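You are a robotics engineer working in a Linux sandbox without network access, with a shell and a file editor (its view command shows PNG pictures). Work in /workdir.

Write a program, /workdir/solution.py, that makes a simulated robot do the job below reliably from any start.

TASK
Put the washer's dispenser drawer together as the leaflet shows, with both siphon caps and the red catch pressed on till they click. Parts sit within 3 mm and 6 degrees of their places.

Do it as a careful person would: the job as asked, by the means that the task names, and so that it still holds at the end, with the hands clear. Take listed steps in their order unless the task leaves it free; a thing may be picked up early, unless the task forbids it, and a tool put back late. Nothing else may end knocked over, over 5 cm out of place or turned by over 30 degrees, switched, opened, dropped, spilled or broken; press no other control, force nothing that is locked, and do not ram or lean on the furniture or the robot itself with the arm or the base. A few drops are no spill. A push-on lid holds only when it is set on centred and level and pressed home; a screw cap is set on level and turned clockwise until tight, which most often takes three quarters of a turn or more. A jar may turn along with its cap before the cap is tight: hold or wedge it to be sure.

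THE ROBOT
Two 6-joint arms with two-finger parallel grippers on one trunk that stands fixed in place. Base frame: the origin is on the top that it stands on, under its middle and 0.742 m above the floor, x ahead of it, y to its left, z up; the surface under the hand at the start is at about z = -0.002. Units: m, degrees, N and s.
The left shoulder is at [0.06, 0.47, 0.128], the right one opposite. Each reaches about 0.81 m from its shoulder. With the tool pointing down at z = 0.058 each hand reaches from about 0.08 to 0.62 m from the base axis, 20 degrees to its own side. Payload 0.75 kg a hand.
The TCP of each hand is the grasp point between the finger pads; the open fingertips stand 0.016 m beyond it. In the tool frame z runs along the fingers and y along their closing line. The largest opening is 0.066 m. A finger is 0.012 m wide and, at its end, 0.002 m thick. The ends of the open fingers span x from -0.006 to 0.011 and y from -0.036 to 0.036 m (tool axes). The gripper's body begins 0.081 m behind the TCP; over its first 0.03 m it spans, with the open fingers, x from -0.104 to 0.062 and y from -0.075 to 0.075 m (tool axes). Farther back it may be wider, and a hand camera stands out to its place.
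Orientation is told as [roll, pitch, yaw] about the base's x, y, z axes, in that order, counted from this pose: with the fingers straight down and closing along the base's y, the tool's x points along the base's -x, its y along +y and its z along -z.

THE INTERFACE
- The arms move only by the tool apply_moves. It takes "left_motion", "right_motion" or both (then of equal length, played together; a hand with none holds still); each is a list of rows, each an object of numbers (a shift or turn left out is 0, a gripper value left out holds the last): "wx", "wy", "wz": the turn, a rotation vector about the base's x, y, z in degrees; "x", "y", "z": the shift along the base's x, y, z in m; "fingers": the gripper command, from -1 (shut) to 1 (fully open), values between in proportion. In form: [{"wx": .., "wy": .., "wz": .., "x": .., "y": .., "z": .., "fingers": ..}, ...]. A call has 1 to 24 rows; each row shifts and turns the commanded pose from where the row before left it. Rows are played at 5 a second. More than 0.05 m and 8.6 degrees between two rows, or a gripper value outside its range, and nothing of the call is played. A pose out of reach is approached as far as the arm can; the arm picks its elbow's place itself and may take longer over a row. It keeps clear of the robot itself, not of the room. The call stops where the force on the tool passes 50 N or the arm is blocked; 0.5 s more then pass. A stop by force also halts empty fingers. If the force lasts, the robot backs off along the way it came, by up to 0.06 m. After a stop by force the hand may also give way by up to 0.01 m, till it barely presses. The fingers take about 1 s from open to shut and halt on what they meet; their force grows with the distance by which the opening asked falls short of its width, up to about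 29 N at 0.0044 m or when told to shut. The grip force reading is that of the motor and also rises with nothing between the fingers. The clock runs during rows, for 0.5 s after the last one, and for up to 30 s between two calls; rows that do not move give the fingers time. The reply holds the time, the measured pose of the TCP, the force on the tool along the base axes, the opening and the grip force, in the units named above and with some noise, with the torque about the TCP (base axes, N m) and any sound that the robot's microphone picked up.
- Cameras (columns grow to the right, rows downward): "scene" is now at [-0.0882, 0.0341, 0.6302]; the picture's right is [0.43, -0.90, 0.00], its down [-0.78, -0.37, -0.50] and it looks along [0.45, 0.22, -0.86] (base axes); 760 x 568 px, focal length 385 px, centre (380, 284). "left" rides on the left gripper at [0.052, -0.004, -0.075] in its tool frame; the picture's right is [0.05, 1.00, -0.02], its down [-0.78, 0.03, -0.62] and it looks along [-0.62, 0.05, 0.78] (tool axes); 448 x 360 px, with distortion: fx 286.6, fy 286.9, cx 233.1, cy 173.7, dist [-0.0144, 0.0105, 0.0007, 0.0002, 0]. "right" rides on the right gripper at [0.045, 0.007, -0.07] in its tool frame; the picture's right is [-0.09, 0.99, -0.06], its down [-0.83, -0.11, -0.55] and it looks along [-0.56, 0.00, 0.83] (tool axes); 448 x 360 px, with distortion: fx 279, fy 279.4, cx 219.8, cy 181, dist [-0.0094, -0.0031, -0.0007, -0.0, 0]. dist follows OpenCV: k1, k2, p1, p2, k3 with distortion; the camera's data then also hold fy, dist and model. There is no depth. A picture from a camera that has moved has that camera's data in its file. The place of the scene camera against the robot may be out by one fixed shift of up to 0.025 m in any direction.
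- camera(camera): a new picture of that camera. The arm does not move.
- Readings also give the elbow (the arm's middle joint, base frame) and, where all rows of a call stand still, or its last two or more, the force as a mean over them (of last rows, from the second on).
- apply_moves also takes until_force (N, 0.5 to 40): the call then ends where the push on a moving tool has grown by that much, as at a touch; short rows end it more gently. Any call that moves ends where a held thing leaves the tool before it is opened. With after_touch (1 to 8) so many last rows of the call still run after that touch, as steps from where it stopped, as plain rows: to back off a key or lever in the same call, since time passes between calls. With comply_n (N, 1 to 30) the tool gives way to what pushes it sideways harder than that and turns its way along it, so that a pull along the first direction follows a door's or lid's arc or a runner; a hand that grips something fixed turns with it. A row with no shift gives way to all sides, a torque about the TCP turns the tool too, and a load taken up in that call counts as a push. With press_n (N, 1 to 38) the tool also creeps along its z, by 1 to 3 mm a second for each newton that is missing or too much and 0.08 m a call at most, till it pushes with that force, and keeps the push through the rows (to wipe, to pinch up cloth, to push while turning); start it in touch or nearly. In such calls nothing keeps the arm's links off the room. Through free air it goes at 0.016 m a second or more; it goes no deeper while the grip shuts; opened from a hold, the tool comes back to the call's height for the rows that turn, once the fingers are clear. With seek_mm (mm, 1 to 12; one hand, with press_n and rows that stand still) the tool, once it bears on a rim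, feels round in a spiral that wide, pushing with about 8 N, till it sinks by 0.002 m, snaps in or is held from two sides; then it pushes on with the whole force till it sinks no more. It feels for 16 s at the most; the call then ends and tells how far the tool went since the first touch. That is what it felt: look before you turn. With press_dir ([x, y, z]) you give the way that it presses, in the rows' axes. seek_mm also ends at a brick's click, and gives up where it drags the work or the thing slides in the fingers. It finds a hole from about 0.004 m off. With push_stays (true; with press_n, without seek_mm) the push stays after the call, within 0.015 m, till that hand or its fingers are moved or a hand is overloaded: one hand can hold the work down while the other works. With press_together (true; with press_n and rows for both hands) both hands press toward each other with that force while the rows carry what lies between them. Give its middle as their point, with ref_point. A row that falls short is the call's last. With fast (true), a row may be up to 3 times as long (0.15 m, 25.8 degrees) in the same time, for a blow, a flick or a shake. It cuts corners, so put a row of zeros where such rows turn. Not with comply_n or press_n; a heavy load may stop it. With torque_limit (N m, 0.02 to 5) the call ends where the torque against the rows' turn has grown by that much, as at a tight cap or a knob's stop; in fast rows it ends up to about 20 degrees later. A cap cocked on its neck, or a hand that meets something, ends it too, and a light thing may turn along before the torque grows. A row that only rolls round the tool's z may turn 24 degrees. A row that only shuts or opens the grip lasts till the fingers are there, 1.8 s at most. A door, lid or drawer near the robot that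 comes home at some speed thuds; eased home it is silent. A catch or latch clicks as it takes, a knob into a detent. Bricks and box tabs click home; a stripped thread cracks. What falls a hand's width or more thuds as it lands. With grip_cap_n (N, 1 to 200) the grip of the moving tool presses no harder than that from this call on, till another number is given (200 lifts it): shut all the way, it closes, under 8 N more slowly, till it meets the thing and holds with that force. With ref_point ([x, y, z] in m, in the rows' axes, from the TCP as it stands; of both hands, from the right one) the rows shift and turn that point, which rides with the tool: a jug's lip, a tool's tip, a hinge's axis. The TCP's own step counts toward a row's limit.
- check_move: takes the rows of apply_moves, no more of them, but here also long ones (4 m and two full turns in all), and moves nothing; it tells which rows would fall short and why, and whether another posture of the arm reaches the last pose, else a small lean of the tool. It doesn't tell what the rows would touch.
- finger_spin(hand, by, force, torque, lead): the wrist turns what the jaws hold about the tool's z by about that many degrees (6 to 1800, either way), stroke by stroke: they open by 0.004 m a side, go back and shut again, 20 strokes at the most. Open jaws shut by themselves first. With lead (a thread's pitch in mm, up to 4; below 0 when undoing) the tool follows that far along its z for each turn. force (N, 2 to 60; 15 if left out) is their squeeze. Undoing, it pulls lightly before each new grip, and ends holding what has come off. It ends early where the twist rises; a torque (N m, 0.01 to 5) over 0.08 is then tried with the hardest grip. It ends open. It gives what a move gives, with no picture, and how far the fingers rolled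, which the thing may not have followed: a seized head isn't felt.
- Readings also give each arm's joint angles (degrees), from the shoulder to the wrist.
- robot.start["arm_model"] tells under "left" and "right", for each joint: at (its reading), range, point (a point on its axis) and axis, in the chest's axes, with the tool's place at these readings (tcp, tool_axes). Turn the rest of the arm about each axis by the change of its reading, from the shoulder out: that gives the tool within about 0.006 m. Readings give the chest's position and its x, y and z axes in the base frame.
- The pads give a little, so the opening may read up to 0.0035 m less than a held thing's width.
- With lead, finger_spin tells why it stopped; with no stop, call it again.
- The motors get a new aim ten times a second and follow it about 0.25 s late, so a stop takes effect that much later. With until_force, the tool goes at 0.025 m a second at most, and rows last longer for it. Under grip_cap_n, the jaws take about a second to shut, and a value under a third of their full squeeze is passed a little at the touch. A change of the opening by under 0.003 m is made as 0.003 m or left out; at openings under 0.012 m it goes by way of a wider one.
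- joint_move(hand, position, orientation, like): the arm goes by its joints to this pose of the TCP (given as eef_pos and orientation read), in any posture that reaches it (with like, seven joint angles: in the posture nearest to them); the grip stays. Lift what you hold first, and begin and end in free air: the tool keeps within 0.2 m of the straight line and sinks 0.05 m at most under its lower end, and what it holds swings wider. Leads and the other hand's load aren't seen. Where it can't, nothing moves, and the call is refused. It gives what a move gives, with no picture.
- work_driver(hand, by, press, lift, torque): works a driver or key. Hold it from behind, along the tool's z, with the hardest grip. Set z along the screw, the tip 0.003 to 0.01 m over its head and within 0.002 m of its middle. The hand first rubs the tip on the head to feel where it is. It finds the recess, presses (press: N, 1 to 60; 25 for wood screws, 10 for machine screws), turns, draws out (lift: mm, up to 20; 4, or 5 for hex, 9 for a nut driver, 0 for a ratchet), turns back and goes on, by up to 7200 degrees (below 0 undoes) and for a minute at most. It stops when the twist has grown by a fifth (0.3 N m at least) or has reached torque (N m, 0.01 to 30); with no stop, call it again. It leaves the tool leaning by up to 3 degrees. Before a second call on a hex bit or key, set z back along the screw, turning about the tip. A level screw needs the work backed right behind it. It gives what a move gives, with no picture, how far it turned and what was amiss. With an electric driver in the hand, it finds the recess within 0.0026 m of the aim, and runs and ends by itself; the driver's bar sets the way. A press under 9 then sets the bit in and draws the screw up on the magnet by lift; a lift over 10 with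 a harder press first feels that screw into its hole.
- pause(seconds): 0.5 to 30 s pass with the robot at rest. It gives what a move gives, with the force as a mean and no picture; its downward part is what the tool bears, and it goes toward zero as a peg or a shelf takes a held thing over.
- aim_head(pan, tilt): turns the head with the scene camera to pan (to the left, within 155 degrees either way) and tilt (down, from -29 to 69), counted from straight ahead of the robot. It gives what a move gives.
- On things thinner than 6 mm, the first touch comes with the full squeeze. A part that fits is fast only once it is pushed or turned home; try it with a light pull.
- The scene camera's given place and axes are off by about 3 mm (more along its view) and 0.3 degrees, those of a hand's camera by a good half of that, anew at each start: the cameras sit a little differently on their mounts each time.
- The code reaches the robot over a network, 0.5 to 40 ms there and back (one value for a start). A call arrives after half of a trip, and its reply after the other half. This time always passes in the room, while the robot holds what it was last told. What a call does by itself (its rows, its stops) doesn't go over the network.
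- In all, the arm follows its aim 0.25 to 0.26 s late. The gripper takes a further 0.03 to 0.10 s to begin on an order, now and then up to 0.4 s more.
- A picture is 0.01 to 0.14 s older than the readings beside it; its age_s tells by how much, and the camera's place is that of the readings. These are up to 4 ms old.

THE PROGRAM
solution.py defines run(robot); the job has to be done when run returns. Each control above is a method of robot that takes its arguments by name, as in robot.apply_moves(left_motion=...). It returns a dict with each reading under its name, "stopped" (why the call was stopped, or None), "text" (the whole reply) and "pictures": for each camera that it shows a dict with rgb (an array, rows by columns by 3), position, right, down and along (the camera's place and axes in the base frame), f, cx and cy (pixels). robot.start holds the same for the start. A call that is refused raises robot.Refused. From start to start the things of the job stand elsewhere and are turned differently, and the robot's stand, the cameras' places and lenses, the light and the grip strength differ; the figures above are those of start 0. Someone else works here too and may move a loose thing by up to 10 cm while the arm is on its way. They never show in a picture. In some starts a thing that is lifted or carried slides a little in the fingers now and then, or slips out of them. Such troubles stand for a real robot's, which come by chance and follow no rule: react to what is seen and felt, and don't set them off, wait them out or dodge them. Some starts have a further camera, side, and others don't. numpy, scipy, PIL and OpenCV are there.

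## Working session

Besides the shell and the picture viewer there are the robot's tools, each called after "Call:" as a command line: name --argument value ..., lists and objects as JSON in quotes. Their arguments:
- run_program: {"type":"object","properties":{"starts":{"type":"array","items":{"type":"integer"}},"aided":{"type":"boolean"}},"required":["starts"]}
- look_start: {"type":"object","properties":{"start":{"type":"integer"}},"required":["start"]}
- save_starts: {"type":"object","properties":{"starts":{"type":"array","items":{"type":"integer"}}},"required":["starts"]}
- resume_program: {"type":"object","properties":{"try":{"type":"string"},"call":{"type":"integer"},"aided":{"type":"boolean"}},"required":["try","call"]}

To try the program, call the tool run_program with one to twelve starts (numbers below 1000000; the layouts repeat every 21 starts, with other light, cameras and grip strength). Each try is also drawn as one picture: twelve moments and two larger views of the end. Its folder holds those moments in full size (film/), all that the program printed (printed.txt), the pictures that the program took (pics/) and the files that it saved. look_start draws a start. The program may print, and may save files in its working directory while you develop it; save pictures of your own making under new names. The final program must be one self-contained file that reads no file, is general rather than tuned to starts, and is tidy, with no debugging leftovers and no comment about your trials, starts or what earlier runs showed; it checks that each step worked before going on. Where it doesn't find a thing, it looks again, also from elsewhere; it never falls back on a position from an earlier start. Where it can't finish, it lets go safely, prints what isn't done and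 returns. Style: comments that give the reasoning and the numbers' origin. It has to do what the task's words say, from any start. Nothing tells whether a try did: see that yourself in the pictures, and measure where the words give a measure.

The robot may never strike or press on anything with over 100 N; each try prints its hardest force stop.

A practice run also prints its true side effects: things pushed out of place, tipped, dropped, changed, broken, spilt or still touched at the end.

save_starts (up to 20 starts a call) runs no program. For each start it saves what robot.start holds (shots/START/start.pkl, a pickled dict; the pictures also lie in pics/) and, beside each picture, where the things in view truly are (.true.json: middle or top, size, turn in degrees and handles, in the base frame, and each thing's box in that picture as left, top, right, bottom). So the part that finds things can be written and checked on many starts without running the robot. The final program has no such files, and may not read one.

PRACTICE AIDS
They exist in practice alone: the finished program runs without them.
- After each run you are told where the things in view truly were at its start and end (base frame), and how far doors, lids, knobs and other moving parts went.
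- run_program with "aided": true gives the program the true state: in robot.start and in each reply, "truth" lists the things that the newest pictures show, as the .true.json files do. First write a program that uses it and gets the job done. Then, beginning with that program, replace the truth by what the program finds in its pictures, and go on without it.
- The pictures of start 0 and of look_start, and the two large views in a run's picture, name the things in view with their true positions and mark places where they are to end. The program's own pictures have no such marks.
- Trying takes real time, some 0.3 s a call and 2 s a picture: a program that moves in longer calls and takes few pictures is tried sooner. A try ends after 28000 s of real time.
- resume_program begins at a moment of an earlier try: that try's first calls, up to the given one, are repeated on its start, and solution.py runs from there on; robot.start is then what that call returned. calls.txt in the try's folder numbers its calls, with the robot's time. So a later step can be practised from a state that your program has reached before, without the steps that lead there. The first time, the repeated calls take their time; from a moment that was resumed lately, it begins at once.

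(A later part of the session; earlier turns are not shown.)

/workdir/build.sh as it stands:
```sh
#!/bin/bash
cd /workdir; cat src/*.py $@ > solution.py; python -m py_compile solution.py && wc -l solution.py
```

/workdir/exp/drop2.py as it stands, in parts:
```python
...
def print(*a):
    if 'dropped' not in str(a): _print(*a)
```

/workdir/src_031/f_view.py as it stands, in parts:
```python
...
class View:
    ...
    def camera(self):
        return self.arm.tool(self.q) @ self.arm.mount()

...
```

Call:
run_program --starts '[306,307,308,309,310,311,312,313,314,315,316,317]'

```text
start 306: the program ran to its end; ended at 712 s after 601 calls; force stops 0; side effects: none; picture: runs/031_start306/film.png
truly, at the start (base frame, m): dispenser drawer middle [0.386, 0.205, 0.021], turned -95.0 degrees; softener insert middle [0.217, -0.085, 0.016], turned 159.0 degrees; bleach insert middle [0.301, 0.382, 0.016], turned 142.0 degrees; liquid gate middle [0.233, 0.16, 0.025], turned 82.0 degrees; fascia panel middle [0.117, 0.015, 0.028], turned -94.0 degrees; softener siphon cap middle [0.305, -0.063, 0.003], turned -63.0 degrees; bleach siphon cap middle [0.335, 0.075, 0.003], turned 86.0 degrees; release catch middle [0.245, 0.283, 0.002], turned -130.0 degrees; slotted block middle [0.233, 0.16, 0.003], turned -98.0 degrees
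truly, at the end (base frame, m): dispenser drawer middle [0.395, 0.203, 0.021], turned -96.0 degrees; softener insert middle [0.349, 0.171, 0.02], turned 84.0 degrees; bleach insert middle [0.423, 0.163, 0.02], turned -96.0 degrees; liquid gate middle [0.422, 0.229, 0.023], turned -96.0 degrees; fascia panel middle [0.293, 0.213, 0.031], turned -96.0 degrees; softener siphon cap middle [0.349, 0.171, 0.033], turned 9.0 degrees; bleach siphon cap middle [0.423, 0.163, 0.033], turned 55.0 degrees; release catch middle [0.469, 0.159, 0.035], turned 83.0 degrees; slotted block middle [0.233, 0.16, 0.003], turned -98.0 degrees; descaler sachets box middle [0.583, 0.638, 0.027], turned -87.0 degrees

start 307: the program ran to its end; ended at 793 s after 668 calls; force stops 0; side effects: none; picture: runs/031_start307/film.png
truly, at the start (base frame, m): dispenser drawer middle [0.138, 0.118, 0.022], turned -164.0 degrees; softener insert middle [0.285, -0.009, 0.016], turned 173.0 degrees; bleach insert middle [0.262, 0.411, 0.016], turned -161.0 degrees; liquid gate middle [0.22, 0.314, 0.026], turned -28.0 degrees; fascia panel middle [0.372, -0.027, 0.028], turned 84.0 degrees; softener siphon cap middle [0.271, 0.141, 0.004], turned -70.0 degrees; bleach siphon cap middle [0.198, 0.423, 0.004], turned -88.0 degrees; release catch middle [0.135, -0.022, 0.002], turned 166.0 degrees; dispenser drawer leaflet middle [0.52, 0.182, 0.118], turned -93.0 degrees; slotted block middle [0.22, 0.314, 0.003], turned 152.0 degrees; descaler sachets box middle [0.429, 0.726, 0.077], turned -91.0 degrees
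truly, at the end (base frame, m): dispenser drawer middle [0.139, 0.118, 0.022], turned -165.0 degrees; softener insert middle [0.096, 0.15, 0.021], turned 15.0 degrees; bleach insert middle [0.113, 0.078, 0.021], turned 15.0 degrees; liquid gate middle [0.174, 0.102, 0.024], turned 15.0 degrees; fascia panel middle [0.114, 0.217, 0.031], turned -165.0 degrees; softener siphon cap middle [0.096, 0.15, 0.033], turned -165.0 degrees; bleach siphon cap middle [0.113, 0.078, 0.033], turned -95.0 degrees; release catch middle [0.125, 0.034, 0.035], turned -165.0 degrees; slotted block middle [0.22, 0.314, 0.003], turned 152.0 degrees; descaler sachets box middle [0.429, 0.726, 0.077], turned -91.0 degrees; dispenser drawer leaflet middle [0.52, 0.182, 0.118], turned -93.0 degrees
Trying again: the grip on the softener insert missed
Trying again: the fascia lies otherwise than planned

start 308: the program ran to its end; ended at 742 s after 619 calls; force stops 0; side effects: none; picture: runs/031_start308/film.png
truly, at the start (base frame, m): dispenser drawer middle [0.375, 0.205, 0.022], turned -174.0 degrees; softener insert middle [0.262, 0.417, 0.017], turned 101.0 degrees; bleach insert middle [0.083, 0.255, 0.017], turned 67.0 degrees; liquid gate middle [0.299, -0.071, 0.026], turned 122.0 degrees; fascia panel middle [0.204, -0.26, 0.029], turned 104.0 degrees; softener siphon cap middle [0.162, -0.039, 0.004], turned 3.0 degrees; bleach siphon cap middle [0.423, -0.127, 0.004], turned -154.0 degrees; release catch middle [0.301, 0.043, 0.002], turned -10.0 degrees; slotted block middle [0.299, -0.071, 0.003], turned -58.0 degrees; dispenser drawer leaflet middle [0.653, 0.104, 0.119], turned -87.0 degrees; descaler sachets box middle [0.556, 0.578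, 0.069], turned -98.0 degrees
truly, at the end (base frame, m): dispenser drawer middle [0.377, 0.205, 0.022], turned -174.0 degrees; softener insert middle [0.338, 0.244, 0.021], turned -174.0 degrees; bleach insert middle [0.346, 0.169, 0.021], turned -174.0 degrees; liquid gate middle [0.41, 0.184, 0.024], turned -174.0 degrees; fascia panel middle [0.366, 0.309, 0.032], turned -174.0 degrees; softener siphon cap middle [0.338, 0.244, 0.034], turned -174.0 degrees; bleach siphon cap middle [0.346, 0.169, 0.034], turned -175.0 degrees; release catch middle [0.35, 0.123, 0.036], turned -173.0 degrees; descaler sachets box middle [0.556, 0.578, 0.069], turned -98.0 degrees; slotted block middle [0.299, -0.071, 0.003], turned -58.0 degrees

start 309: the program ran to its end; ended at 726 s after 628 calls; force stops 0; side effects: none; picture: runs/031_start309/film.png
truly, at the start (base frame, m): dispenser drawer middle [0.4, 0.105, 0.027], turned 104.0 degrees; softener insert middle [0.186, 0.289, 0.022], turned 86.0 degrees; bleach insert middle [0.083, 0.293, 0.022], turned 123.0 degrees; liquid gate middle [0.352, -0.08, 0.031], turned 89.0 degrees; fascia panel middle [0.168, -0.227, 0.034], turned -38.0 degrees; softener siphon cap middle [0.204, 0.04, 0.009], turned -86.0 degrees; bleach siphon cap middle [0.358, 0.243, 0.009], turned 92.0 degrees; release catch middle [0.43, 0.3, 0.007], turned -139.0 degrees; slotted block middle [0.352, -0.08, 0.008], turned -91.0 degrees; dispenser drawer leaflet middle [0.609, 0.154, 0.123], turned -84.0 degrees
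truly, at the end (base frame, m): dispenser drawer middle [0.363, 0.105, 0.027], turned 114.0 degrees; softener insert middle [0.388, 0.155, 0.026], turned 114.0 degrees; bleach insert middle [0.32, 0.124, 0.026], turned 114.0 degrees; liquid gate middle [0.353, 0.068, 0.029], turned 114.0 degrees; fascia panel middle [0.457, 0.148, 0.037], turned 114.0 degrees; softener siphon cap middle [0.388, 0.155, 0.039], turned -170.0 degrees; bleach siphon cap middle [0.32, 0.124, 0.039], turned -171.0 degrees; release catch middle [0.277, 0.105, 0.041], turned 114.0 degrees; descaler sachets box middle [0.512, 0.674, 0.075], turned -117.0 degrees; slotted block middle [0.352, -0.08, 0.008], turned -91.0 degrees

start 310: the program ran to its end; ended at 741 s after 637 calls; force stops 0; side effects: none; picture: runs/031_start310/film.png
truly, at the start (base frame, m): dispenser drawer middle [0.181, 0.09, 0.02], turned 175.0 degrees; softener insert middle [0.313, -0.103, 0.015], turned 4.0 degrees; bleach insert middle [0.27, 0.329, 0.015], turned 40.0 degrees; liquid gate middle [0.368, 0.031, 0.024], turned -115.0 degrees; fascia panel middle [0.146, -0.169, 0.026], turned 33.0 degrees; softener siphon cap middle [0.066, 0.313, 0.003], turned -31.0 degrees; bleach siphon cap middle [0.297, 0.239, 0.003], turned -91.0 degrees; release catch middle [0.308, -0.293, 0.001], turned 91.0 degrees; descaler sachets box middle [0.618, 0.658, 0.053], turned -41.0 degrees; dispenser drawer leaflet middle [0.61, 0.101, 0.127], turned -94.0 degrees
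truly, at the end (base frame, m): dispenser drawer middle [0.182, 0.089, 0.02], turned 174.0 degrees; softener insert middle [0.153, 0.133, 0.019], turned 174.0 degrees; bleach insert middle [0.145, 0.062, 0.019], turned 174.0 degrees; liquid gate middle [0.208, 0.063, 0.022], turned 174.0 degrees; fascia panel middle [0.192, 0.188, 0.029], turned 174.0 degrees; softener siphon cap middle [0.153, 0.133, 0.031], turned -155.0 degrees; bleach siphon cap middle [0.145, 0.062, 0.031], turned -19.0 degrees; release catch middle [0.141, 0.018, 0.033], turned 175.0 degrees; descaler sachets box middle [0.618, 0.658, 0.053], turned -41.0 degrees

start 311: the program ran to its end; ended at 817 s after 681 calls; force stops 0; side effects: none; picture: runs/031_start311/film.png
truly, at the start (base frame, m): dispenser drawer middle [0.265, 0.147, 0.028], turned 97.0 degrees; softener insert middle [0.339, -0.078, 0.023], turned 140.0 degrees; bleach insert middle [0.282, 0.313, 0.023], turned -133.0 degrees; liquid gate middle [0.04, 0.12, 0.032], turned 17.0 degrees; fascia panel middle [0.126, -0.293, 0.035], turned 120.0 degrees; softener siphon cap middle [0.094, 0.267, 0.009], turned 4.0 degrees; bleach siphon cap middle [0.009, 0.293, 0.009], turned -31.0 degrees; descaler sachets box middle [0.522, 0.572, 0.078], turned -133.0 degrees; dispenser drawer leaflet middle [0.507, 0.159, 0.136], turned -91.0 degrees
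truly, at the end (base frame, m): dispenser drawer middle [0.271, 0.142, 0.028], turned 96.0 degrees; softener insert middle [0.312, 0.182, 0.027], turned 96.0 degrees; bleach insert middle [0.235, 0.175, 0.027], turned -174.0 degrees; liquid gate middle [0.249, 0.109, 0.03], turned -84.0 degrees; fascia panel middle [0.377, 0.153, 0.038], turned 96.0 degrees; softener siphon cap middle [0.312, 0.182, 0.04], turned -175.0 degrees; bleach siphon cap middle [0.235, 0.175, 0.04], turned -166.0 degrees; release catch middle [0.187, 0.17, 0.042], turned 95.0 degrees; descaler sachets box middle [0.522, 0.572, 0.078], turned -133.0 degrees; dispenser drawer leaflet middle [0.507, 0.159, 0.136], turned -91.0 degrees

start 312: the program ran to its end; ended at 584 s after 520 calls; force stops 0; side effects: none; picture: runs/031_start312/film.png
truly, at the start (base frame, m): dispenser drawer middle [0.416, 0.211, 0.024], turned -12.0 degrees; softener insert middle [0.203, 0.023, 0.019], turned 156.0 degrees; bleach insert middle [0.361, 0.359, 0.019], turned -52.0 degrees; liquid gate middle [0.466, 0.048, 0.028], turned 57.0 degrees; fascia panel middle [0.115, 0.007, 0.03], turned -62.0 degrees; softener siphon cap middle [0.269, 0.146, 0.007], turned 80.0 degrees; bleach siphon cap middle [0.245, 0.324, 0.007], turned -11.0 degrees; dispenser drawer leaflet middle [0.658, 0.191, 0.138], turned -91.0 degrees
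truly, at the end (base frame, m): dispenser drawer middle [0.416, 0.213, 0.024], turned -13.0 degrees; softener insert middle [0.439, 0.166, 0.023], turned -13.0 degrees; bleach insert middle [0.453, 0.234, 0.023], turned -103.0 degrees; liquid gate middle [0.394, 0.241, 0.026], turned 167.0 degrees; fascia panel middle [0.395, 0.12, 0.033], turned -12.0 degrees; softener siphon cap middle [0.439, 0.166, 0.034], turned 77.0 degrees; bleach siphon cap middle [0.453, 0.234, 0.034], turned 65.0 degrees; release catch middle [0.463, 0.275, 0.036], turned -12.0 degrees

start 313: the program ran to its end; ended at 741 s after 624 calls; force stops 0; side effects: none; picture: runs/031_start313/film.png
truly, at the start (base frame, m): dispenser drawer middle [0.202, -0.062, 0.021], turned 173.0 degrees; softener insert middle [0.198, 0.267, 0.016], turned -45.0 degrees; bleach insert middle [0.139, 0.158, 0.016], turned 139.0 degrees; liquid gate middle [0.369, -0.036, 0.024], turned -98.0 degrees; fascia panel middle [0.485, -0.02, 0.027], turned 70.0 degrees; softener siphon cap middle [0.39, 0.33, 0.004], turned -96.0 degrees; bleach siphon cap middle [0.308, 0.202, 0.004], turned 134.0 degrees; release catch middle [0.206, 0.078, 0.002], turned 174.0 degrees; slotted block middle [0.369, -0.036, 0.003], turned -99.0 degrees; dispenser drawer leaflet middle [0.66, -0.056, 0.13], turned -99.0 degrees
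truly, at the end (base frame, m): dispenser drawer middle [0.205, -0.076, 0.021], turned 173.0 degrees; softener insert middle [0.178, -0.033, 0.02], turned 173.0 degrees; bleach insert middle [0.169, -0.102, 0.02], turned 173.0 degrees; liquid gate middle [0.23, -0.102, 0.023], turned -7.0 degrees; fascia panel middle [0.218, 0.02, 0.03], turned 173.0 degrees; softener siphon cap middle [0.178, -0.033, 0.031], turned 26.0 degrees; bleach siphon cap middle [0.169, -0.102, 0.031], turned 53.0 degrees; release catch middle [0.163, -0.145, 0.033], turned -8.0 degrees

start 314: the program ran to its end; ended at 719 s after 629 calls; force stops 0; side effects: none; picture: runs/031_start314/film.png
truly, at the start (base frame, m): dispenser drawer middle [0.218, 0.096, 0.022], turned 99.0 degrees; softener insert middle [0.462, 0.161, 0.017], turned 86.0 degrees; bleach insert middle [0.445, 0.285, 0.017], turned 129.0 degrees; liquid gate middle [0.351, -0.054, 0.026], turned 76.0 degrees; fascia panel middle [0.183, -0.11, 0.029], turned 3.0 degrees; softener siphon cap middle [0.323, 0.201, 0.003], turned -35.0 degrees; bleach siphon cap middle [0.316, 0.327, 0.003], turned -19.0 degrees; release catch middle [0.404, 0.087, 0.002], turned 176.0 degrees; slotted block middle [0.351, -0.054, 0.003], turned -104.0 degrees; dispenser drawer leaflet middle [0.638, 0.127, 0.13], turned -87.0 degrees
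truly, at the end (base frame, m): dispenser drawer middle [0.217, 0.094, 0.022], turned 100.0 degrees; softener insert middle [0.255, 0.136, 0.021], turned 100.0 degrees; bleach insert middle [0.179, 0.123, 0.021], turned 100.0 degrees; liquid gate middle [0.197, 0.059, 0.024], turned -80.0 degrees; fascia panel middle [0.323, 0.112, 0.032], turned 100.0 degrees; softener siphon cap middle [0.255, 0.136, 0.034], turned 175.0 degrees; bleach siphon cap middle [0.179, 0.123, 0.034], turned 161.0 degrees; release catch middle [0.131, 0.116, 0.036], turned -80.0 degrees

start 315: the program ran to its end; ended at 839 s after 722 calls; force stops 0; side effects: none; picture: runs/031_start315/film.png
truly, at the start (base frame, m): dispenser drawer middle [0.152, 0.225, 0.026], turned 25.0 degrees; softener insert middle [0.35, 0.165, 0.021], turned -172.0 degrees; bleach insert middle [0.355, 0.329, 0.021], turned 147.0 degrees; liquid gate middle [0.249, -0.031, 0.031], turned 117.0 degrees; fascia panel middle [0.299, -0.131, 0.033], turned -179.0 degrees; softener siphon cap middle [0.297, 0.489, 0.009], turned -176.0 degrees; bleach siphon cap middle [0.208, 0.5, 0.009], turned 54.0 degrees; release catch middle [0.158, -0.06, 0.007], turned -137.0 degrees; dispenser drawer leaflet middle [0.542, 0.132, 0.125], turned -95.0 degrees
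truly, at the end (base frame, m): dispenser drawer middle [0.152, 0.226, 0.026], turned 24.0 degrees; softener insert middle [0.201, 0.202, 0.025], turned 25.0 degrees; bleach insert middle [0.17, 0.268, 0.025], turned -156.0 degrees; liquid gate middle [0.116, 0.235, 0.028], turned -156.0 degrees; fascia panel middle [0.194, 0.134, 0.036], turned 25.0 degrees; softener siphon cap middle [0.201, 0.202, 0.038], turned 24.0 degrees; bleach siphon cap middle [0.17, 0.268, 0.038], turned -125.0 degrees; release catch middle [0.152, 0.309, 0.04], turned -155.0 degrees; descaler sachets box middle [0.55, 0.7, 0.06], turned 160.0 degrees
Trying again: the catch doesn't go in

start 316: the program ran to its end; ended at 675 s after 580 calls; force stops 0; side effects: none; picture: runs/031_start316/film.png
truly, at the start (base frame, m): dispenser drawer middle [0.267, 0.098, 0.021], turned 64.0 degrees; softener insert middle [0.438, 0.11, 0.017], turned -50.0 degrees; bleach insert middle [0.372, 0.321, 0.017], turned 44.0 degrees; liquid gate middle [0.22, -0.083, 0.025], turned 77.0 degrees; fascia panel middle [0.212, -0.337, 0.027], turned 89.0 degrees; softener siphon cap middle [0.235, 0.269, 0.005], turned 105.0 degrees; bleach siphon cap middle [0.42, 0.218, 0.005], turned 77.0 degrees; release catch middle [0.357, -0.051, 0.004], turned 117.0 degrees; slotted block middle [0.22, -0.083, 0.005], turned -103.0 degrees; dispenser drawer leaflet middle [0.625, -0.009, 0.122], turned -83.0 degrees; descaler sachets box middle [0.607, 0.558, 0.079], turned -118.0 degrees
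truly, at the end (base frame, m): dispenser drawer middle [0.269, 0.095, 0.021], turned 64.0 degrees; softener insert middle [0.318, 0.106, 0.02], turned 64.0 degrees; bleach insert middle [0.258, 0.135, 0.02], turned -26.0 degrees; liquid gate middle [0.238, 0.081, 0.023], turned -116.0 degrees; fascia panel middle [0.353, 0.055, 0.03], turned 64.0 degrees; softener siphon cap middle [0.318, 0.106, 0.031], turned 63.0 degrees; bleach siphon cap middle [0.258, 0.135, 0.031], turned 64.0 degrees; release catch middle [0.22, 0.155, 0.033], turned 63.0 degrees; descaler sachets box middle [0.607, 0.558, 0.079], turned -118.0 degrees; slotted block middle [0.22, -0.083, 0.005], turned -103.0 degrees
Trying again: the softener insert isn't where it was

start 317: the program ran to its end; ended at 654 s after 521 calls; force stops 0; side effects: none; picture: runs/031_start317/film.png
truly, at the start (base frame, m): dispenser drawer middle [0.139, 0.144, 0.021], turned 164.0 degrees; softener insert middle [0.322, -0.007, 0.016], turned -166.0 degrees; bleach insert middle [0.188, 0.323, 0.016], turned 106.0 degrees; liquid gate middle [0.328, 0.369, 0.025], turned 29.0 degrees; fascia panel middle [0.208, -0.021, 0.028], turned -122.0 degrees; softener siphon cap middle [0.309, 0.204, 0.004], turned -117.0 degrees; bleach siphon cap middle [0.3, 0.119, 0.004], turned -23.0 degrees; release catch middle [0.333, 0.428, 0.002], turned 174.0 degrees; slotted block middle [0.329, 0.35, 0.003], turned -154.0 degrees; dispenser drawer leaflet middle [0.56, 0.205, 0.122], turned -85.0 degrees; descaler sachets box middle [0.504, 0.656, 0.077], turned -113.0 degrees
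truly, at the end (base frame, m): dispenser drawer middle [0.136, 0.132, 0.021], turned 163.0 degrees; softener insert middle [0.116, 0.181, 0.02], turned 163.0 degrees; bleach insert middle [0.095, 0.112, 0.02], turned -107.0 degrees; liquid gate middle [0.157, 0.101, 0.023], turned 163.0 degrees; fascia panel middle [0.164, 0.229, 0.031], turned 163.0 degrees; softener siphon cap middle [0.116, 0.181, 0.033], turned 163.0 degrees; bleach siphon cap middle [0.095, 0.112, 0.033], turned 162.0 degrees; release catch middle [0.082, 0.07, 0.035], turned -17.0 degrees; slotted block middle [0.329, 0.35, 0.003], turned -153.0 degrees; descaler sachets box middle [0.504, 0.656, 0.077], turned -113.0 degrees; dispenser drawer leaflet middle [0.56, 0.205, 0.122], turned -85.0 degrees
```

```bash
cd /workdir && ls runs/031_start315 | head; ls runs/031_start315/pics | wc -l; head -c 600 runs/031_start315/calls.txt; cat > tmp/judge.py <<'E'
import numpy as np
R={306:"0.395 0.203 0.021 -96|0.349 0.171 0.02 84|0.423 0.163 0.02 -96|0.422 0.229 0.023 -96|0.293 0.213 0.031 -96|0.349 0.171 0.033 0|0.423 0.163 0.033 0|0.469 0.159 0.035 83",
307:"0.139 0.118 0.022 -165|0.096 0.15 0.021 15|0.113 0.078 0.021 15|0.174 0.102 0.024 15|0.114 0.217 0.031 -165|0.096 0.15 0.033 0|0.113 0.078 0.033 0|0.125 0.034 0.035 -165",
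308:"0.377 0.205 0.022 -174|0.338 0.244 0.021 -174|0.346 0.169 0.021 -174|0.41 0.184 0.024 -174|0.366 0.309 0.032 -174|0.338 0.244 0.034 0|0.346 0.169 0.034 0|0.35 0.123 0.036 -173",
309:"0.363 0.105 0.027 114|0.388 0.155 0.026 114|0.32 0.124 0.026 114|0.353 0.068 0.029 114|0.457 0.148 0.037 114|0.388 0.155 0.039 0|0.32 0.124 0.039 0|0.277 0.105 0.041 114",
310:"0.182 0.089 0.02 174|0.153 0.133 0.019 174|0.145 0.062 0.019 174|0.208 0.063 0.022 174|0.192 0.188 0.029 174|0.153 0.133 0.031 0|0.145 0.062 0.031 0|0.141 0.018 0.033 175",
311:"0.271 0.142 0.028 96|0.312 0.182 0.027 96|0.235 0.175 0.027 -174|0.249 0.109 0.03 -84|0.377 0.153 0.038 96|0.312 0.182 0.04 0|0.235 0.175 0.04 0|0.187 0.17 0.042 95",
312:"0.416 0.213 0.024 -13|0.439 0.166 0.023 -13|0.453 0.234 0.023 -103|0.394 0.241 0.026 167|0.395 0.12 0.033 -12|0.439 0.166 0.034 0|0.453 0.234 0.034 0|0.463 0.275 0.036 -12",
313:"0.205 -0.076 0.021 173|0.178 -0.033 0.02 173|0.169 -0.102 0.02 173|0.23 -0.102 0.023 -7|0.218 0.02 0.03 173|0.178 -0.033 0.031 0|0.169 -0.102 0.031 0|0.163 -0.145 0.033 -8",
314:"0.217 0.094 0.022 100|0.255 0.136 0.021 100|0.179 0.123 0.021 100|0.197 0.059 0.024 -80|0.323 0.112 0.032 100|0.255 0.136 0.034 0|0.179 0.123 0.034 0|0.131 0.116 0.036 -80",
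315:"0.152 0.226 0.026 24|0.201 0.202 0.025 25|0.17 0.268 0.025 -156|0.116 0.235 0.028 -156|0.194 0.134 0.036 25|0.201 0.202 0.038 0|0.17 0.268 0.038 0|0.152 0.309 0.04 -155",
316:"0.269 0.095 0.021 64|0.318 0.106 0.02 64|0.258 0.135 0.02 -26|0.238 0.081 0.023 -116|0.353 0.055 0.03 64|0.318 0.106 0.031 0|0.258 0.135 0.031 0|0.22 0.155 0.033 63",
317:"0.136 0.132 0.021 163|0.116 0.181 0.02 163|0.095 0.112 0.02 -107|0.157 0.101 0.023 163|0.164 0.229 0.031 163|0.116 0.181 0.033 0|0.095 0.112 0.033 0|0.082 0.07 0.035 -17"}
P=np.array([(34,-41.5,-1),(34,30.5,-1),(-28.5,23.5,2),(0,-100.2,9.7),(34,-41.5,11.2),(34,30.5,11.2),(34,75.5,13.3)]);F=[180,90,180,360,0,0,180]
for k,v in R.items():
    A=np.array([x.split() for x in v.split('|')],float);a=np.radians(A[0,3]);c,s=np.cos(a),np.sin(a)
    L=(A[1:,:3]-A[0,:3])@np.array([[c,-s,0],[s,c,0],[0,0,1]])*1e3;sc=(L*P).sum()/(P*P).sum()
    print(k,'s %.3f'%sc,'mm',np.linalg.norm(L-sc*P,axis=1).round(1),'deg',[int((t-A[0,3]+f/2)%f-f/2) for t,f in zip(A[1:,3],F) if f])
E
python tmp/judge.py
```

```text
calls.txt
film
film.png
pics
printed.txt
solution.py
278
1 0.3 s check_move
2 2.2 s apply_moves
3 2.2 s check_move
4 2.3 s check_move
5 5.6 s apply_moves
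6 5.6 s camera
7 7.2 s apply_moves
8 7.2 s camera
9 8.8 s apply_moves
10 8.8 s camera
11 10.0 s apply_moves
12 10.0 s camera
13 10.2 s check_move
14 10.3 s check_move
15 12.6 s apply_moves
16 12.7 s camera
17 12.8 s check_move
18 12.9 s check_move
19 16.2 s apply_moves
20 16.2 s camera
21 16.4 s check_move
22 16.5 s check_move
23 18.6 s apply_moves
24 18.6 s camera
25 18.8 s check_move
26 18.9 s check_move
27 21.2 s apply_moves
28 21.2 s camera
29 21.5 s check_move
30 25.8 s apply_moves
31 25.8 s c306 s 1.038 mm [1.5 1.6 0.9 1.7 1.5 1.6 0.8] deg [0, 0, 0, 0, -1]
307 s 1.021 mm [1.5 1.1 0.8 1.7 1.6 1.2 0.9] deg [0, 0, 0, 0, 0]
308 s 1.041 mm [0.7 1.1 1.  0.3 0.8 1.2 0.2] deg [0, 0, 0, 0, 1]
309 s 1.036 mm [0.4 0.4 0.3 1.1 0.5 0.5 0.5] deg [0, 0, 0, 0, 0]
310 s 0.991 mm [0.5 0.6 0.4 0.8 0.5 0.6 0.4] deg [0, 0, 0, 0, 1]
311 s 1.067 mm [1.  0.4 0.3 0.5 1.  0.4 0.4] deg [0, 0, 0, 0, -1]
312 s 0.950 mm [1.4 1.  0.7 0.5 1.5 1.2 1.1] deg [0, 0, 0, 1, 1]
313 s 0.965 mm [1.  0.8 0.5 1.3 1.3 1.1 1.2] deg [0, 0, 0, 0, -1]
314 s 1.066 mm [1.6 1.1 1.  1.  1.6 1.1 0.6] deg [0, 0, 0, 0, 0]
315 s 1.009 mm [0.7 0.8 1.  1.  1.  1.1 0.9] deg [1, 0, 0, 1, 1]
316 s 0.928 mm [0.7 1.  0.3 0.9 0.8 1.1 1. ] deg [0, 0, 0, 0, -1]
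317 s 1.000 mm [0.7 0.9 0.7 1.8 1.1 1.2 0.9] deg [0, 0, 0, 0, 0]
```

View /workdir/runs/031_start315/film.png

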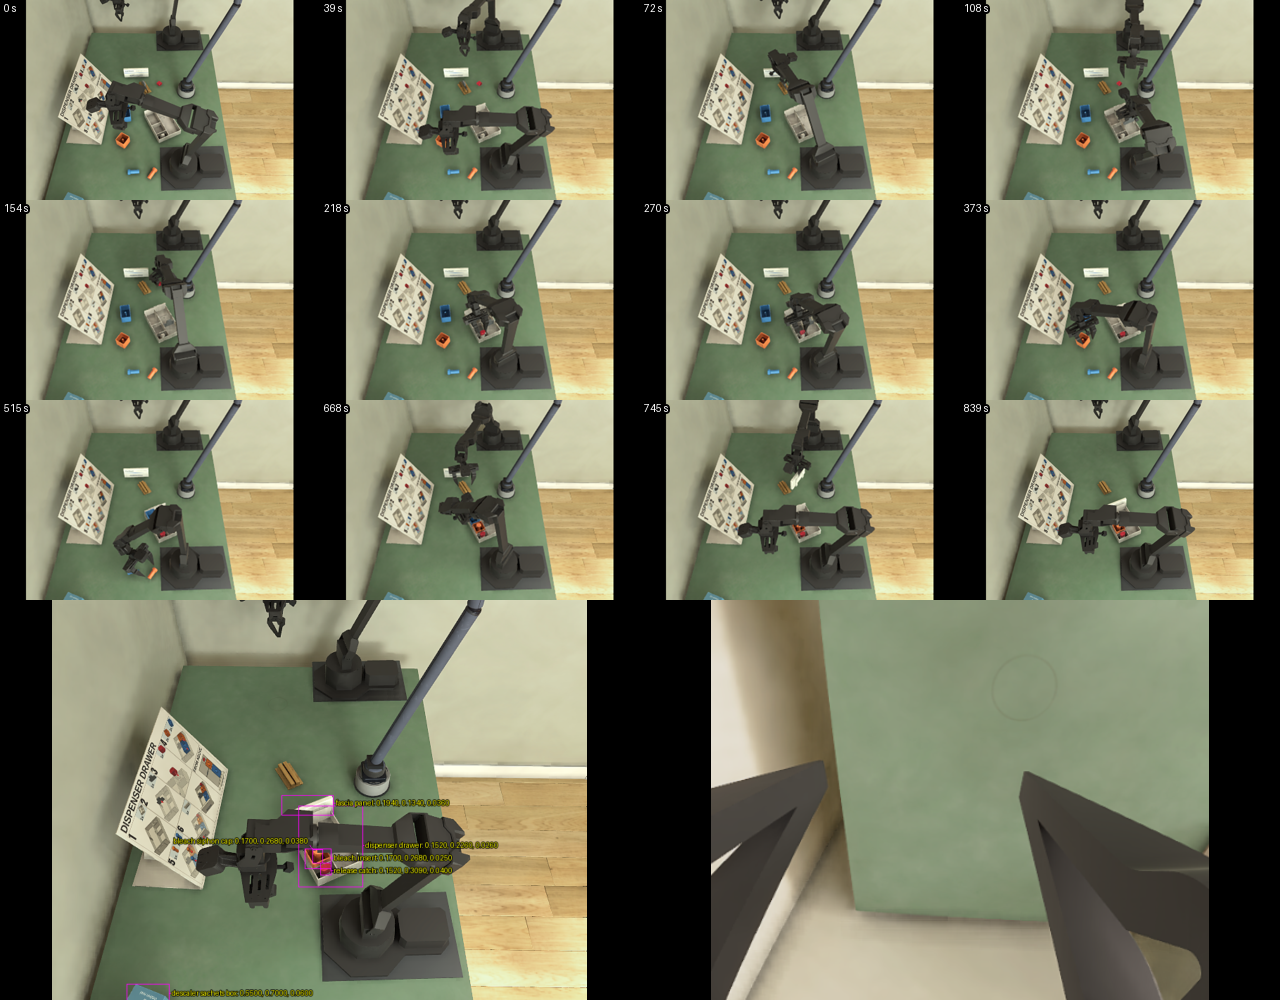

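```bash
cd /workdir && awk '$2>195 && $2<360 {printf "%s:%s:%s ", $1,int($2),substr($4,1,2)}' runs/031_start315/calls.txt | fold -w 200; echo; ls runs/031_start315/pics | grep png | tr '\n' ' ' | cut -c1-1500
```

```text
166:195:ap 167:196:ap 168:197:ap 169:198:ap 170:200:ap 171:200:ca 172:200:ch 173:206:ap 174:209:ap 175:209:ca 176:211:ap 177:211:ca 178:213:ap 179:214:ap 180:215:ap 181:216:ap 182:217:ap 183:218:ap 18
4:220:ap 185:220:ca 186:221:ap 187:221:ca 188:223:ap 189:223:ca 190:224:ap 191:226:ap 192:227:ap 193:228:ap 194:229:ap 195:231:ap 196:231:ca 197:232:ap 198:232:ca 199:233:ap 200:234:ap 201:235:ap 202:
237:ap 203:237:ca 204:238:ap 205:239:ap 206:239:ca 207:241:ap 208:241:ca 209:242:ap 210:243:ap 211:244:ap 212:245:ap 213:247:ap 214:248:ap 215:248:ca 216:249:ap 217:251:ap 218:251:ca 219:252:ap 220:25
2:ca 221:253:ap 222:254:ap 223:256:ap 224:257:ap 225:258:ap 226:258:ca 227:260:ap 228:260:ca 229:261:ap 230:262:ap 231:263:ap 232:264:ap 233:266:ap 234:266:ca 235:267:ap 236:267:ca 237:269:ap 238:270:
ap 239:271:ap 240:272:ap 241:272:ca 242:273:ap 243:275:ap 244:275:ca 245:276:ap 246:276:ca 247:278:ap 248:279:ap 249:280:ap 250:281:ap 251:282:ap 252:284:ap 253:284:ca 254:285:ap 255:285:ca 256:286:ap
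 257:288:ap 258:289:ap 259:290:ap 260:291:ap 261:292:ch 262:293:ap 263:293:ch 264:297:ap 265:297:ca 266:299:ap 267:300:ap 268:301:ap 269:302:ap 270:303:ap 271:305:ap 272:307:ap 273:307:ca 274:307:ch 2
75:307:ch 276:309:ap 277:309:ch 278:310:ap 279:312:ap 280:312:ca 281:314:ap 282:314:ca 283:316:ap 284:317:ap 285:318:ap 286:319:ap 287:320:ap 288:322:ap 289:322:ca 290:322:ch 291:326:ap 292:326:ca 293
:328:ap 294:328:ca 295:329:ap 296:330:ap 297:331:ap 298:332:ap 299:334:ap 300:335:ap 301:336:ap 302:337:ap 303:338:ap 304:339:ap 305:339:ca 306:341:ap 307:342:ap 308:343:ap 309:344:ap 310:344:ap 311:3
45:ap 312:346:ap 313:346:ap 314:347:ap 315:349:ap 316:351:ap 317:351:ca 318:353:ap 319:353:ch 320:354:ap 321:354:ca 322:356:ap 323:357:ap 324:358:ap 325:359:ap 
000_left.png 000_right.png 000_scene.png 000_side.png 007_left.png 009_left.png 011_left.png 013_left.png 018_left.png 022_left.png 027_left.png 031_left.png 038_right.png 040_right.png 043_right.png 045_right.png 049_right.png 054_right.png 058_right.png 063_right.png 071_left.png 075_left.png 082_left.png 084_left.png 093_left.png 103_left.png 104_right.png 106_left.png 107_right.png 115_left.png 116_right.png 133_left.png 134_right.png 143_left.png 152_left.png 154_left.png 162_left.png 167_left.png 177_left.png 187_left.png 189_left.png 197_left.png 202_left.png 204_left.png 213_left.png 215_left.png 217_left.png 225_left.png 227_left.png 232_left.png 235_left.png 237_left.png 245_left.png 248_left.png 250_left.png 257_left.png 259_left.png 265_left.png 267_left.png 273_left.png 276_left.png 278_left.png 285_left.png 288_left.png 298_left.png 307_left.png 314_left.png 316_left.png 324_left.png 327_left.png 329_left.png 341_left.png 353_left.png 358_left.png 374_left.png 380_left.png 386_left.png 388_left.png 395_left.png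 400_left.png 402_left.png 415_left.png 430_left.png 435_left.png 443_left.png 445_left.png 452_left.png 456_left.png 459_left.png 464_left.png 486_left.png 492_left.png 499_left.png 502_left.png 509_left.png 514_left.png 523_left.png 531_left.png 533_left.png 540_left.png 550_left.png 551_right.png 553_left.png 554_right.png 564_left.png 565_right.png 582_left.png 583_right.png 591_left.png 597_left.png 599_left.png 607_left.png 616_left.png 617_right.png
```

```bash
cd /workdir && python - <<'E'
import cv2,numpy as np
n=[177,187,189,197,202,213,232,245,257,265,273,285]
ims=[]
for k in n:
    im=cv2.imread('runs/031_start315/pics/%03d_left.png'%k)[90:270,130:330];im=cv2.resize(im,None,fx=1.9,fy=1.9,interpolation=cv2.INTER_CUBIC);cv2.putText(im,str(k),(5,20),0,.7,(0,255,255),2);ims.append(im)
cv2.imwrite('tmp/a.png',np.vstack([np.hstack(ims[i:i+4]) for i in (0,4,8)]))
E
```

```text
(no output)
```

View /workdir/tmp/a.png

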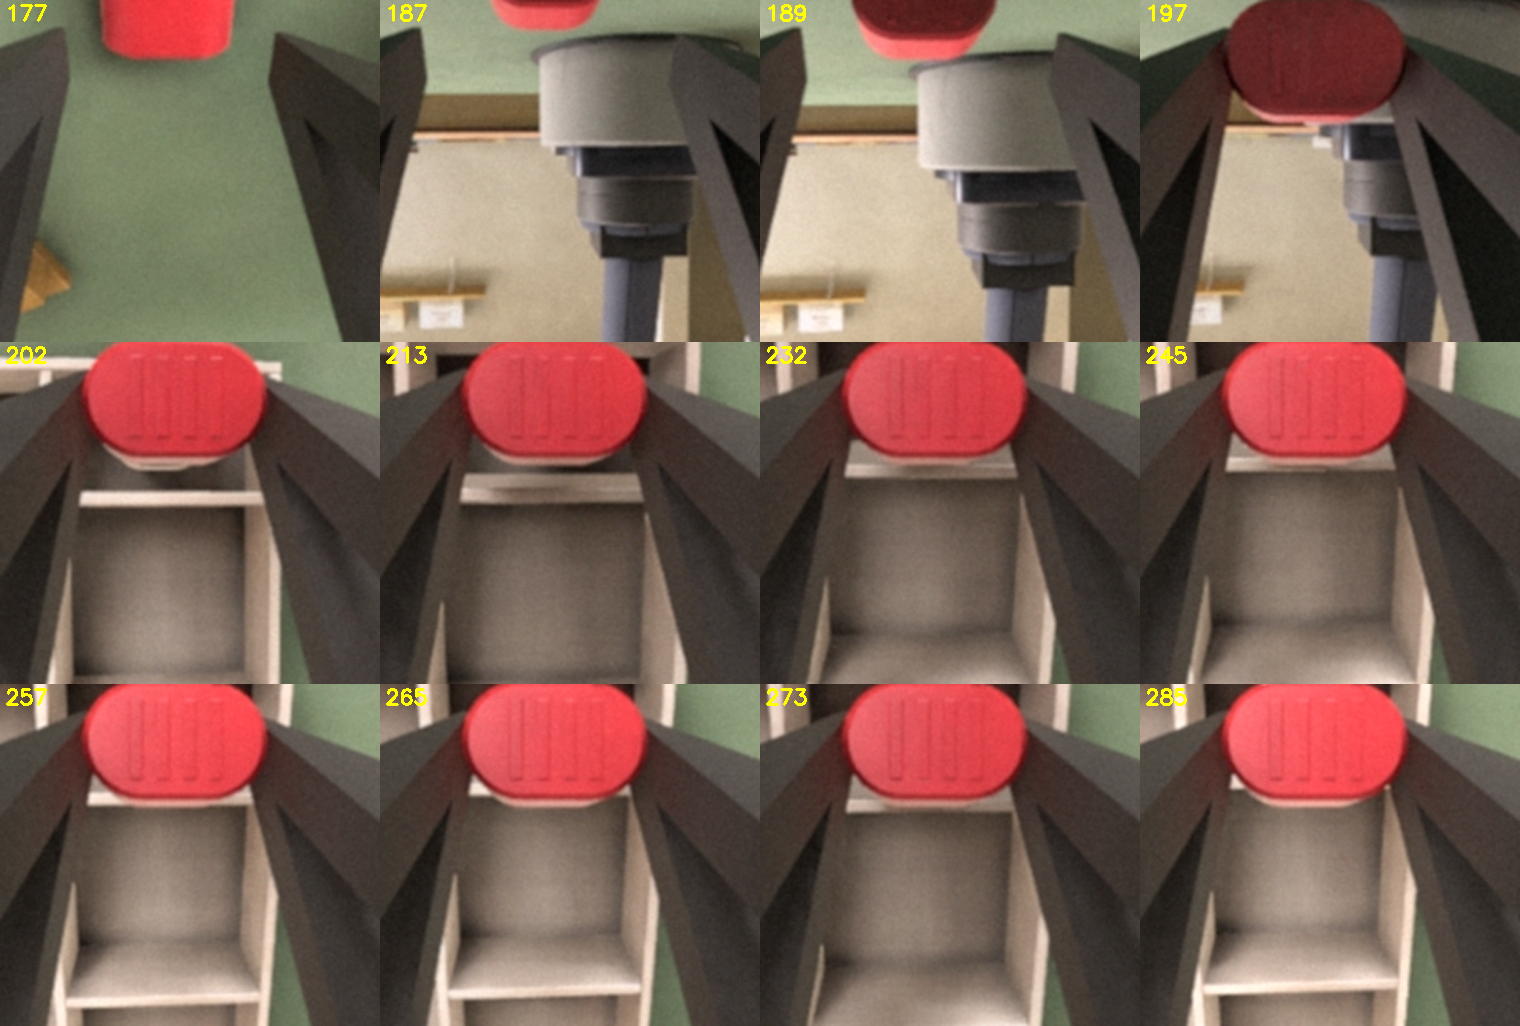

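```bash
cd /workdir && cp solution.py final_031.py && ./build.sh exp/dev.py
```

```text
2523 solution.py
```

Call:
run_program --starts '[315,307]' --aided true

```text
start 315: the program ran to its end; ended at 711 s after 605 calls; force stops 0; side effects: none; picture: runs/032_start315/film.png
truly, at the start (base frame, m): dispenser drawer middle [0.152, 0.225, 0.026], turned 25.0 degrees; softener insert middle [0.35, 0.165, 0.021], turned -172.0 degrees; bleach insert middle [0.355, 0.329, 0.021], turned 147.0 degrees; liquid gate middle [0.249, -0.031, 0.031], turned 117.0 degrees; fascia panel middle [0.299, -0.131, 0.033], turned -179.0 degrees; softener siphon cap middle [0.297, 0.489, 0.009], turned -176.0 degrees; bleach siphon cap middle [0.208, 0.5, 0.009], turned 54.0 degrees; release catch middle [0.158, -0.06, 0.007], turned -137.0 degrees; dispenser drawer leaflet middle [0.542, 0.132, 0.125], turned -95.0 degrees
truly, at the end (base frame, m): dispenser drawer middle [0.152, 0.226, 0.026], turned 24.0 degrees; softener insert middle [0.2, 0.202, 0.025], turned 25.0 degrees; bleach insert middle [0.171, 0.268, 0.025], turned -156.0 degrees; fascia panel middle [0.194, 0.134, 0.036], turned 25.0 degrees; bleach siphon cap middle [0.171, 0.268, 0.038], turned -97.0 degrees; release catch middle [0.152, 0.309, 0.04], turned -156.0 degrees; descaler sachets box middle [0.55, 0.7, 0.06], turned 160.0 degrees
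snaps 3 thuds 0
VERDICT ok

start 307: the program ran to its end; ended at 758 s after 637 calls; force stops 0; side effects: none; picture: runs/032_start307/film.png
truly, at the start (base frame, m): dispenser drawer middle [0.138, 0.118, 0.022], turned -164.0 degrees; softener insert middle [0.285, -0.009, 0.016], turned 173.0 degrees; bleach insert middle [0.262, 0.411, 0.016], turned -161.0 degrees; liquid gate middle [0.22, 0.314, 0.026], turned -28.0 degrees; fascia panel middle [0.372, -0.027, 0.028], turned 84.0 degrees; softener siphon cap middle [0.271, 0.141, 0.004], turned -70.0 degrees; bleach siphon cap middle [0.198, 0.423, 0.004], turned -88.0 degrees; release catch middle [0.135, -0.022, 0.002], turned 166.0 degrees; dispenser drawer leaflet middle [0.52, 0.182, 0.118], turned -93.0 degrees; slotted block middle [0.22, 0.314, 0.003], turned 152.0 degrees; descaler sachets box middle [0.429, 0.726, 0.077], turned -91.0 degrees
truly, at the end (base frame, m): dispenser drawer middle [0.14, 0.112, 0.022], turned -164.0 degrees; softener insert middle [0.095, 0.143, 0.021], turned 16.0 degrees; bleach insert middle [0.115, 0.071, 0.021], turned 16.0 degrees; liquid gate middle [0.175, 0.096, 0.024], turned 16.0 degrees; fascia panel middle [0.112, 0.211, 0.031], turned -164.0 degrees; softener siphon cap middle [0.095, 0.143, 0.033], turned -165.0 degrees; bleach siphon cap middle [0.115, 0.071, 0.033], turned -86.0 degrees; release catch middle [0.127, 0.028, 0.035], turned -164.0 degrees; slotted block middle [0.22, 0.314, 0.003], turned 152.0 degrees; descaler sachets box middle [0.429, 0.726, 0.077], turned -91.0 degrees; dispenser drawer leaflet middle [0.52, 0.182, 0.118], turned -93.0 degrees
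snaps 3 thuds 0
VERDICT ok
```

```bash
cd /workdir && cat > solution.py <<'E'
import numpy as np
def run(robot):
    s=robot.start
    print(s['left_eef_pos'],s['left_force'],s['left_joint angles'])
    T={}
    for c in ('left','scene'):
        T.update({t['name']:t for t in robot.camera(camera=c).get('truth') or []})
    D,C=T['dispenser drawer'],T['release catch'];g=lambda t:np.array(t.get('centre',t.get('middle')))
    a=np.radians(D['yaw']);c,n=np.cos(a),np.sin(a);k=sum(D['size'])/.371
    print(((g(C)-g(D))@np.array([[c,-n,0],[n,c,0],[0,0,1]])*1e3-k*np.array([34,75.5,13.5])).round(1),C['yaw']-D['yaw'],C.get('tilt'))
E
```

```text
(no output)
```

Call:
resume_program --try "031_start315" --call 183 --aided true

```text
start 315: the program ran to its end; ended at 219 s after 2 calls; force stops 0; side effects: dd catch is still touched; picture: runs/033_start315/film.png
truly, at the start (base frame, m): dispenser drawer middle [0.152, 0.225, 0.026], turned 25.0 degrees; softener insert middle [0.35, 0.165, 0.021], turned -172.0 degrees; bleach insert middle [0.355, 0.329, 0.021], turned 147.0 degrees; liquid gate middle [0.249, -0.031, 0.031], turned 117.0 degrees; fascia panel middle [0.299, -0.131, 0.033], turned -179.0 degrees; softener siphon cap middle [0.297, 0.489, 0.009], turned -176.0 degrees; bleach siphon cap middle [0.208, 0.5, 0.009], turned 54.0 degrees; release catch middle [0.158, -0.06, 0.007], turned -137.0 degrees; dispenser drawer leaflet middle [0.542, 0.132, 0.125], turned -95.0 degrees
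truly, at the end (base frame, m): dispenser drawer middle [0.152, 0.225, 0.026], turned 25.0 degrees; softener insert middle [0.35, 0.165, 0.021], turned -172.0 degrees; bleach insert middle [0.355, 0.329, 0.021], turned 147.0 degrees; liquid gate middle [0.116, 0.235, 0.029], turned -156.0 degrees; fascia panel middle [0.299, -0.131, 0.033], turned -179.0 degrees; softener siphon cap middle [0.297, 0.489, 0.009], turned -176.0 degrees; bleach siphon cap middle [0.208, 0.5, 0.009], turned 54.0 degrees; release catch middle [0.152, 0.308, 0.052], turned -156.0 degrees; slotted block middle [0.249, -0.031, 0.008], turned -63.0 degrees; dispenser drawer leaflet middle [0.542, 0.132, 0.125], turned -95.0 degrees
[0.1537, 0.2963, 0.0586] [0.5, -0.8, 2.8] [63.0, 0.2, 0.0, 129.7, -1.2, 78.0, -2.9]
[ 0.8 -0.9 12.4] -181.0 7
```

Call:
resume_program --try "031_start315" --call 194 --aided true

```text
start 315: the program ran to its end; ended at 230 s after 2 calls; force stops 0; side effects: dd catch is still touched; picture: runs/034_start315/film.png
truly, at the start (base frame, m): dispenser drawer middle [0.152, 0.225, 0.026], turned 25.0 degrees; softener insert middle [0.35, 0.165, 0.021], turned -172.0 degrees; bleach insert middle [0.355, 0.329, 0.021], turned 147.0 degrees; liquid gate middle [0.249, -0.031, 0.031], turned 117.0 degrees; fascia panel middle [0.299, -0.131, 0.033], turned -179.0 degrees; softener siphon cap middle [0.297, 0.489, 0.009], turned -176.0 degrees; bleach siphon cap middle [0.208, 0.5, 0.009], turned 54.0 degrees; release catch middle [0.158, -0.06, 0.007], turned -137.0 degrees; dispenser drawer leaflet middle [0.542, 0.132, 0.125], turned -95.0 degrees
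truly, at the end (base frame, m): dispenser drawer middle [0.152, 0.225, 0.026], turned 25.0 degrees; softener insert middle [0.35, 0.165, 0.021], turned -172.0 degrees; bleach insert middle [0.355, 0.329, 0.021], turned 147.0 degrees; liquid gate middle [0.116, 0.235, 0.028], turned -156.0 degrees; fascia panel middle [0.299, -0.131, 0.033], turned -179.0 degrees; softener siphon cap middle [0.297, 0.489, 0.009], turned -176.0 degrees; bleach siphon cap middle [0.208, 0.5, 0.009], turned 54.0 degrees; release catch middle [0.152, 0.308, 0.052], turned -156.0 degrees; slotted block middle [0.249, -0.031, 0.008], turned -63.0 degrees; dispenser drawer leaflet middle [0.542, 0.132, 0.125], turned -95.0 degrees
[0.1538, 0.2963, 0.059] [0.0, -0.2, 16.2] [62.7, -1.8, 0.0, 131.1, -1.0, 75.9, -3.5]
[ 0.8 -0.9 12.4] -181.0 9
```

Call:
resume_program --try "031_start315" --call 216 --aided true

```text
start 315: the program ran to its end; ended at 250 s after 2 calls; force stops 0; side effects: dd catch is still touched; picture: runs/035_start315/film.png
truly, at the start (base frame, m): dispenser drawer middle [0.152, 0.225, 0.026], turned 25.0 degrees; softener insert middle [0.35, 0.165, 0.021], turned -172.0 degrees; bleach insert middle [0.355, 0.329, 0.021], turned 147.0 degrees; liquid gate middle [0.249, -0.031, 0.031], turned 117.0 degrees; fascia panel middle [0.299, -0.131, 0.033], turned -179.0 degrees; softener siphon cap middle [0.297, 0.489, 0.009], turned -176.0 degrees; bleach siphon cap middle [0.208, 0.5, 0.009], turned 54.0 degrees; release catch middle [0.158, -0.06, 0.007], turned -137.0 degrees; dispenser drawer leaflet middle [0.542, 0.132, 0.125], turned -95.0 degrees
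truly, at the end (base frame, m): dispenser drawer middle [0.152, 0.225, 0.026], turned 25.0 degrees; softener insert middle [0.35, 0.165, 0.021], turned -172.0 degrees; bleach insert middle [0.355, 0.329, 0.021], turned 147.0 degrees; liquid gate middle [0.116, 0.235, 0.028], turned -156.0 degrees; fascia panel middle [0.299, -0.131, 0.033], turned -179.0 degrees; softener siphon cap middle [0.297, 0.489, 0.009], turned -176.0 degrees; bleach siphon cap middle [0.208, 0.5, 0.009], turned 54.0 degrees; release catch middle [0.153, 0.306, 0.053], turned -156.0 degrees; slotted block middle [0.249, -0.031, 0.008], turned -63.0 degrees; dispenser drawer leaflet middle [0.542, 0.132, 0.125], turned -95.0 degrees
[0.1541, 0.2956, 0.0612] [-0.8, 1.6, 20.4] [63.0, -6.1, 0.0, 133.8, -1.3, 71.9, -3.2]
[ 0.9 -3.1 13.4] -181.0 15
```

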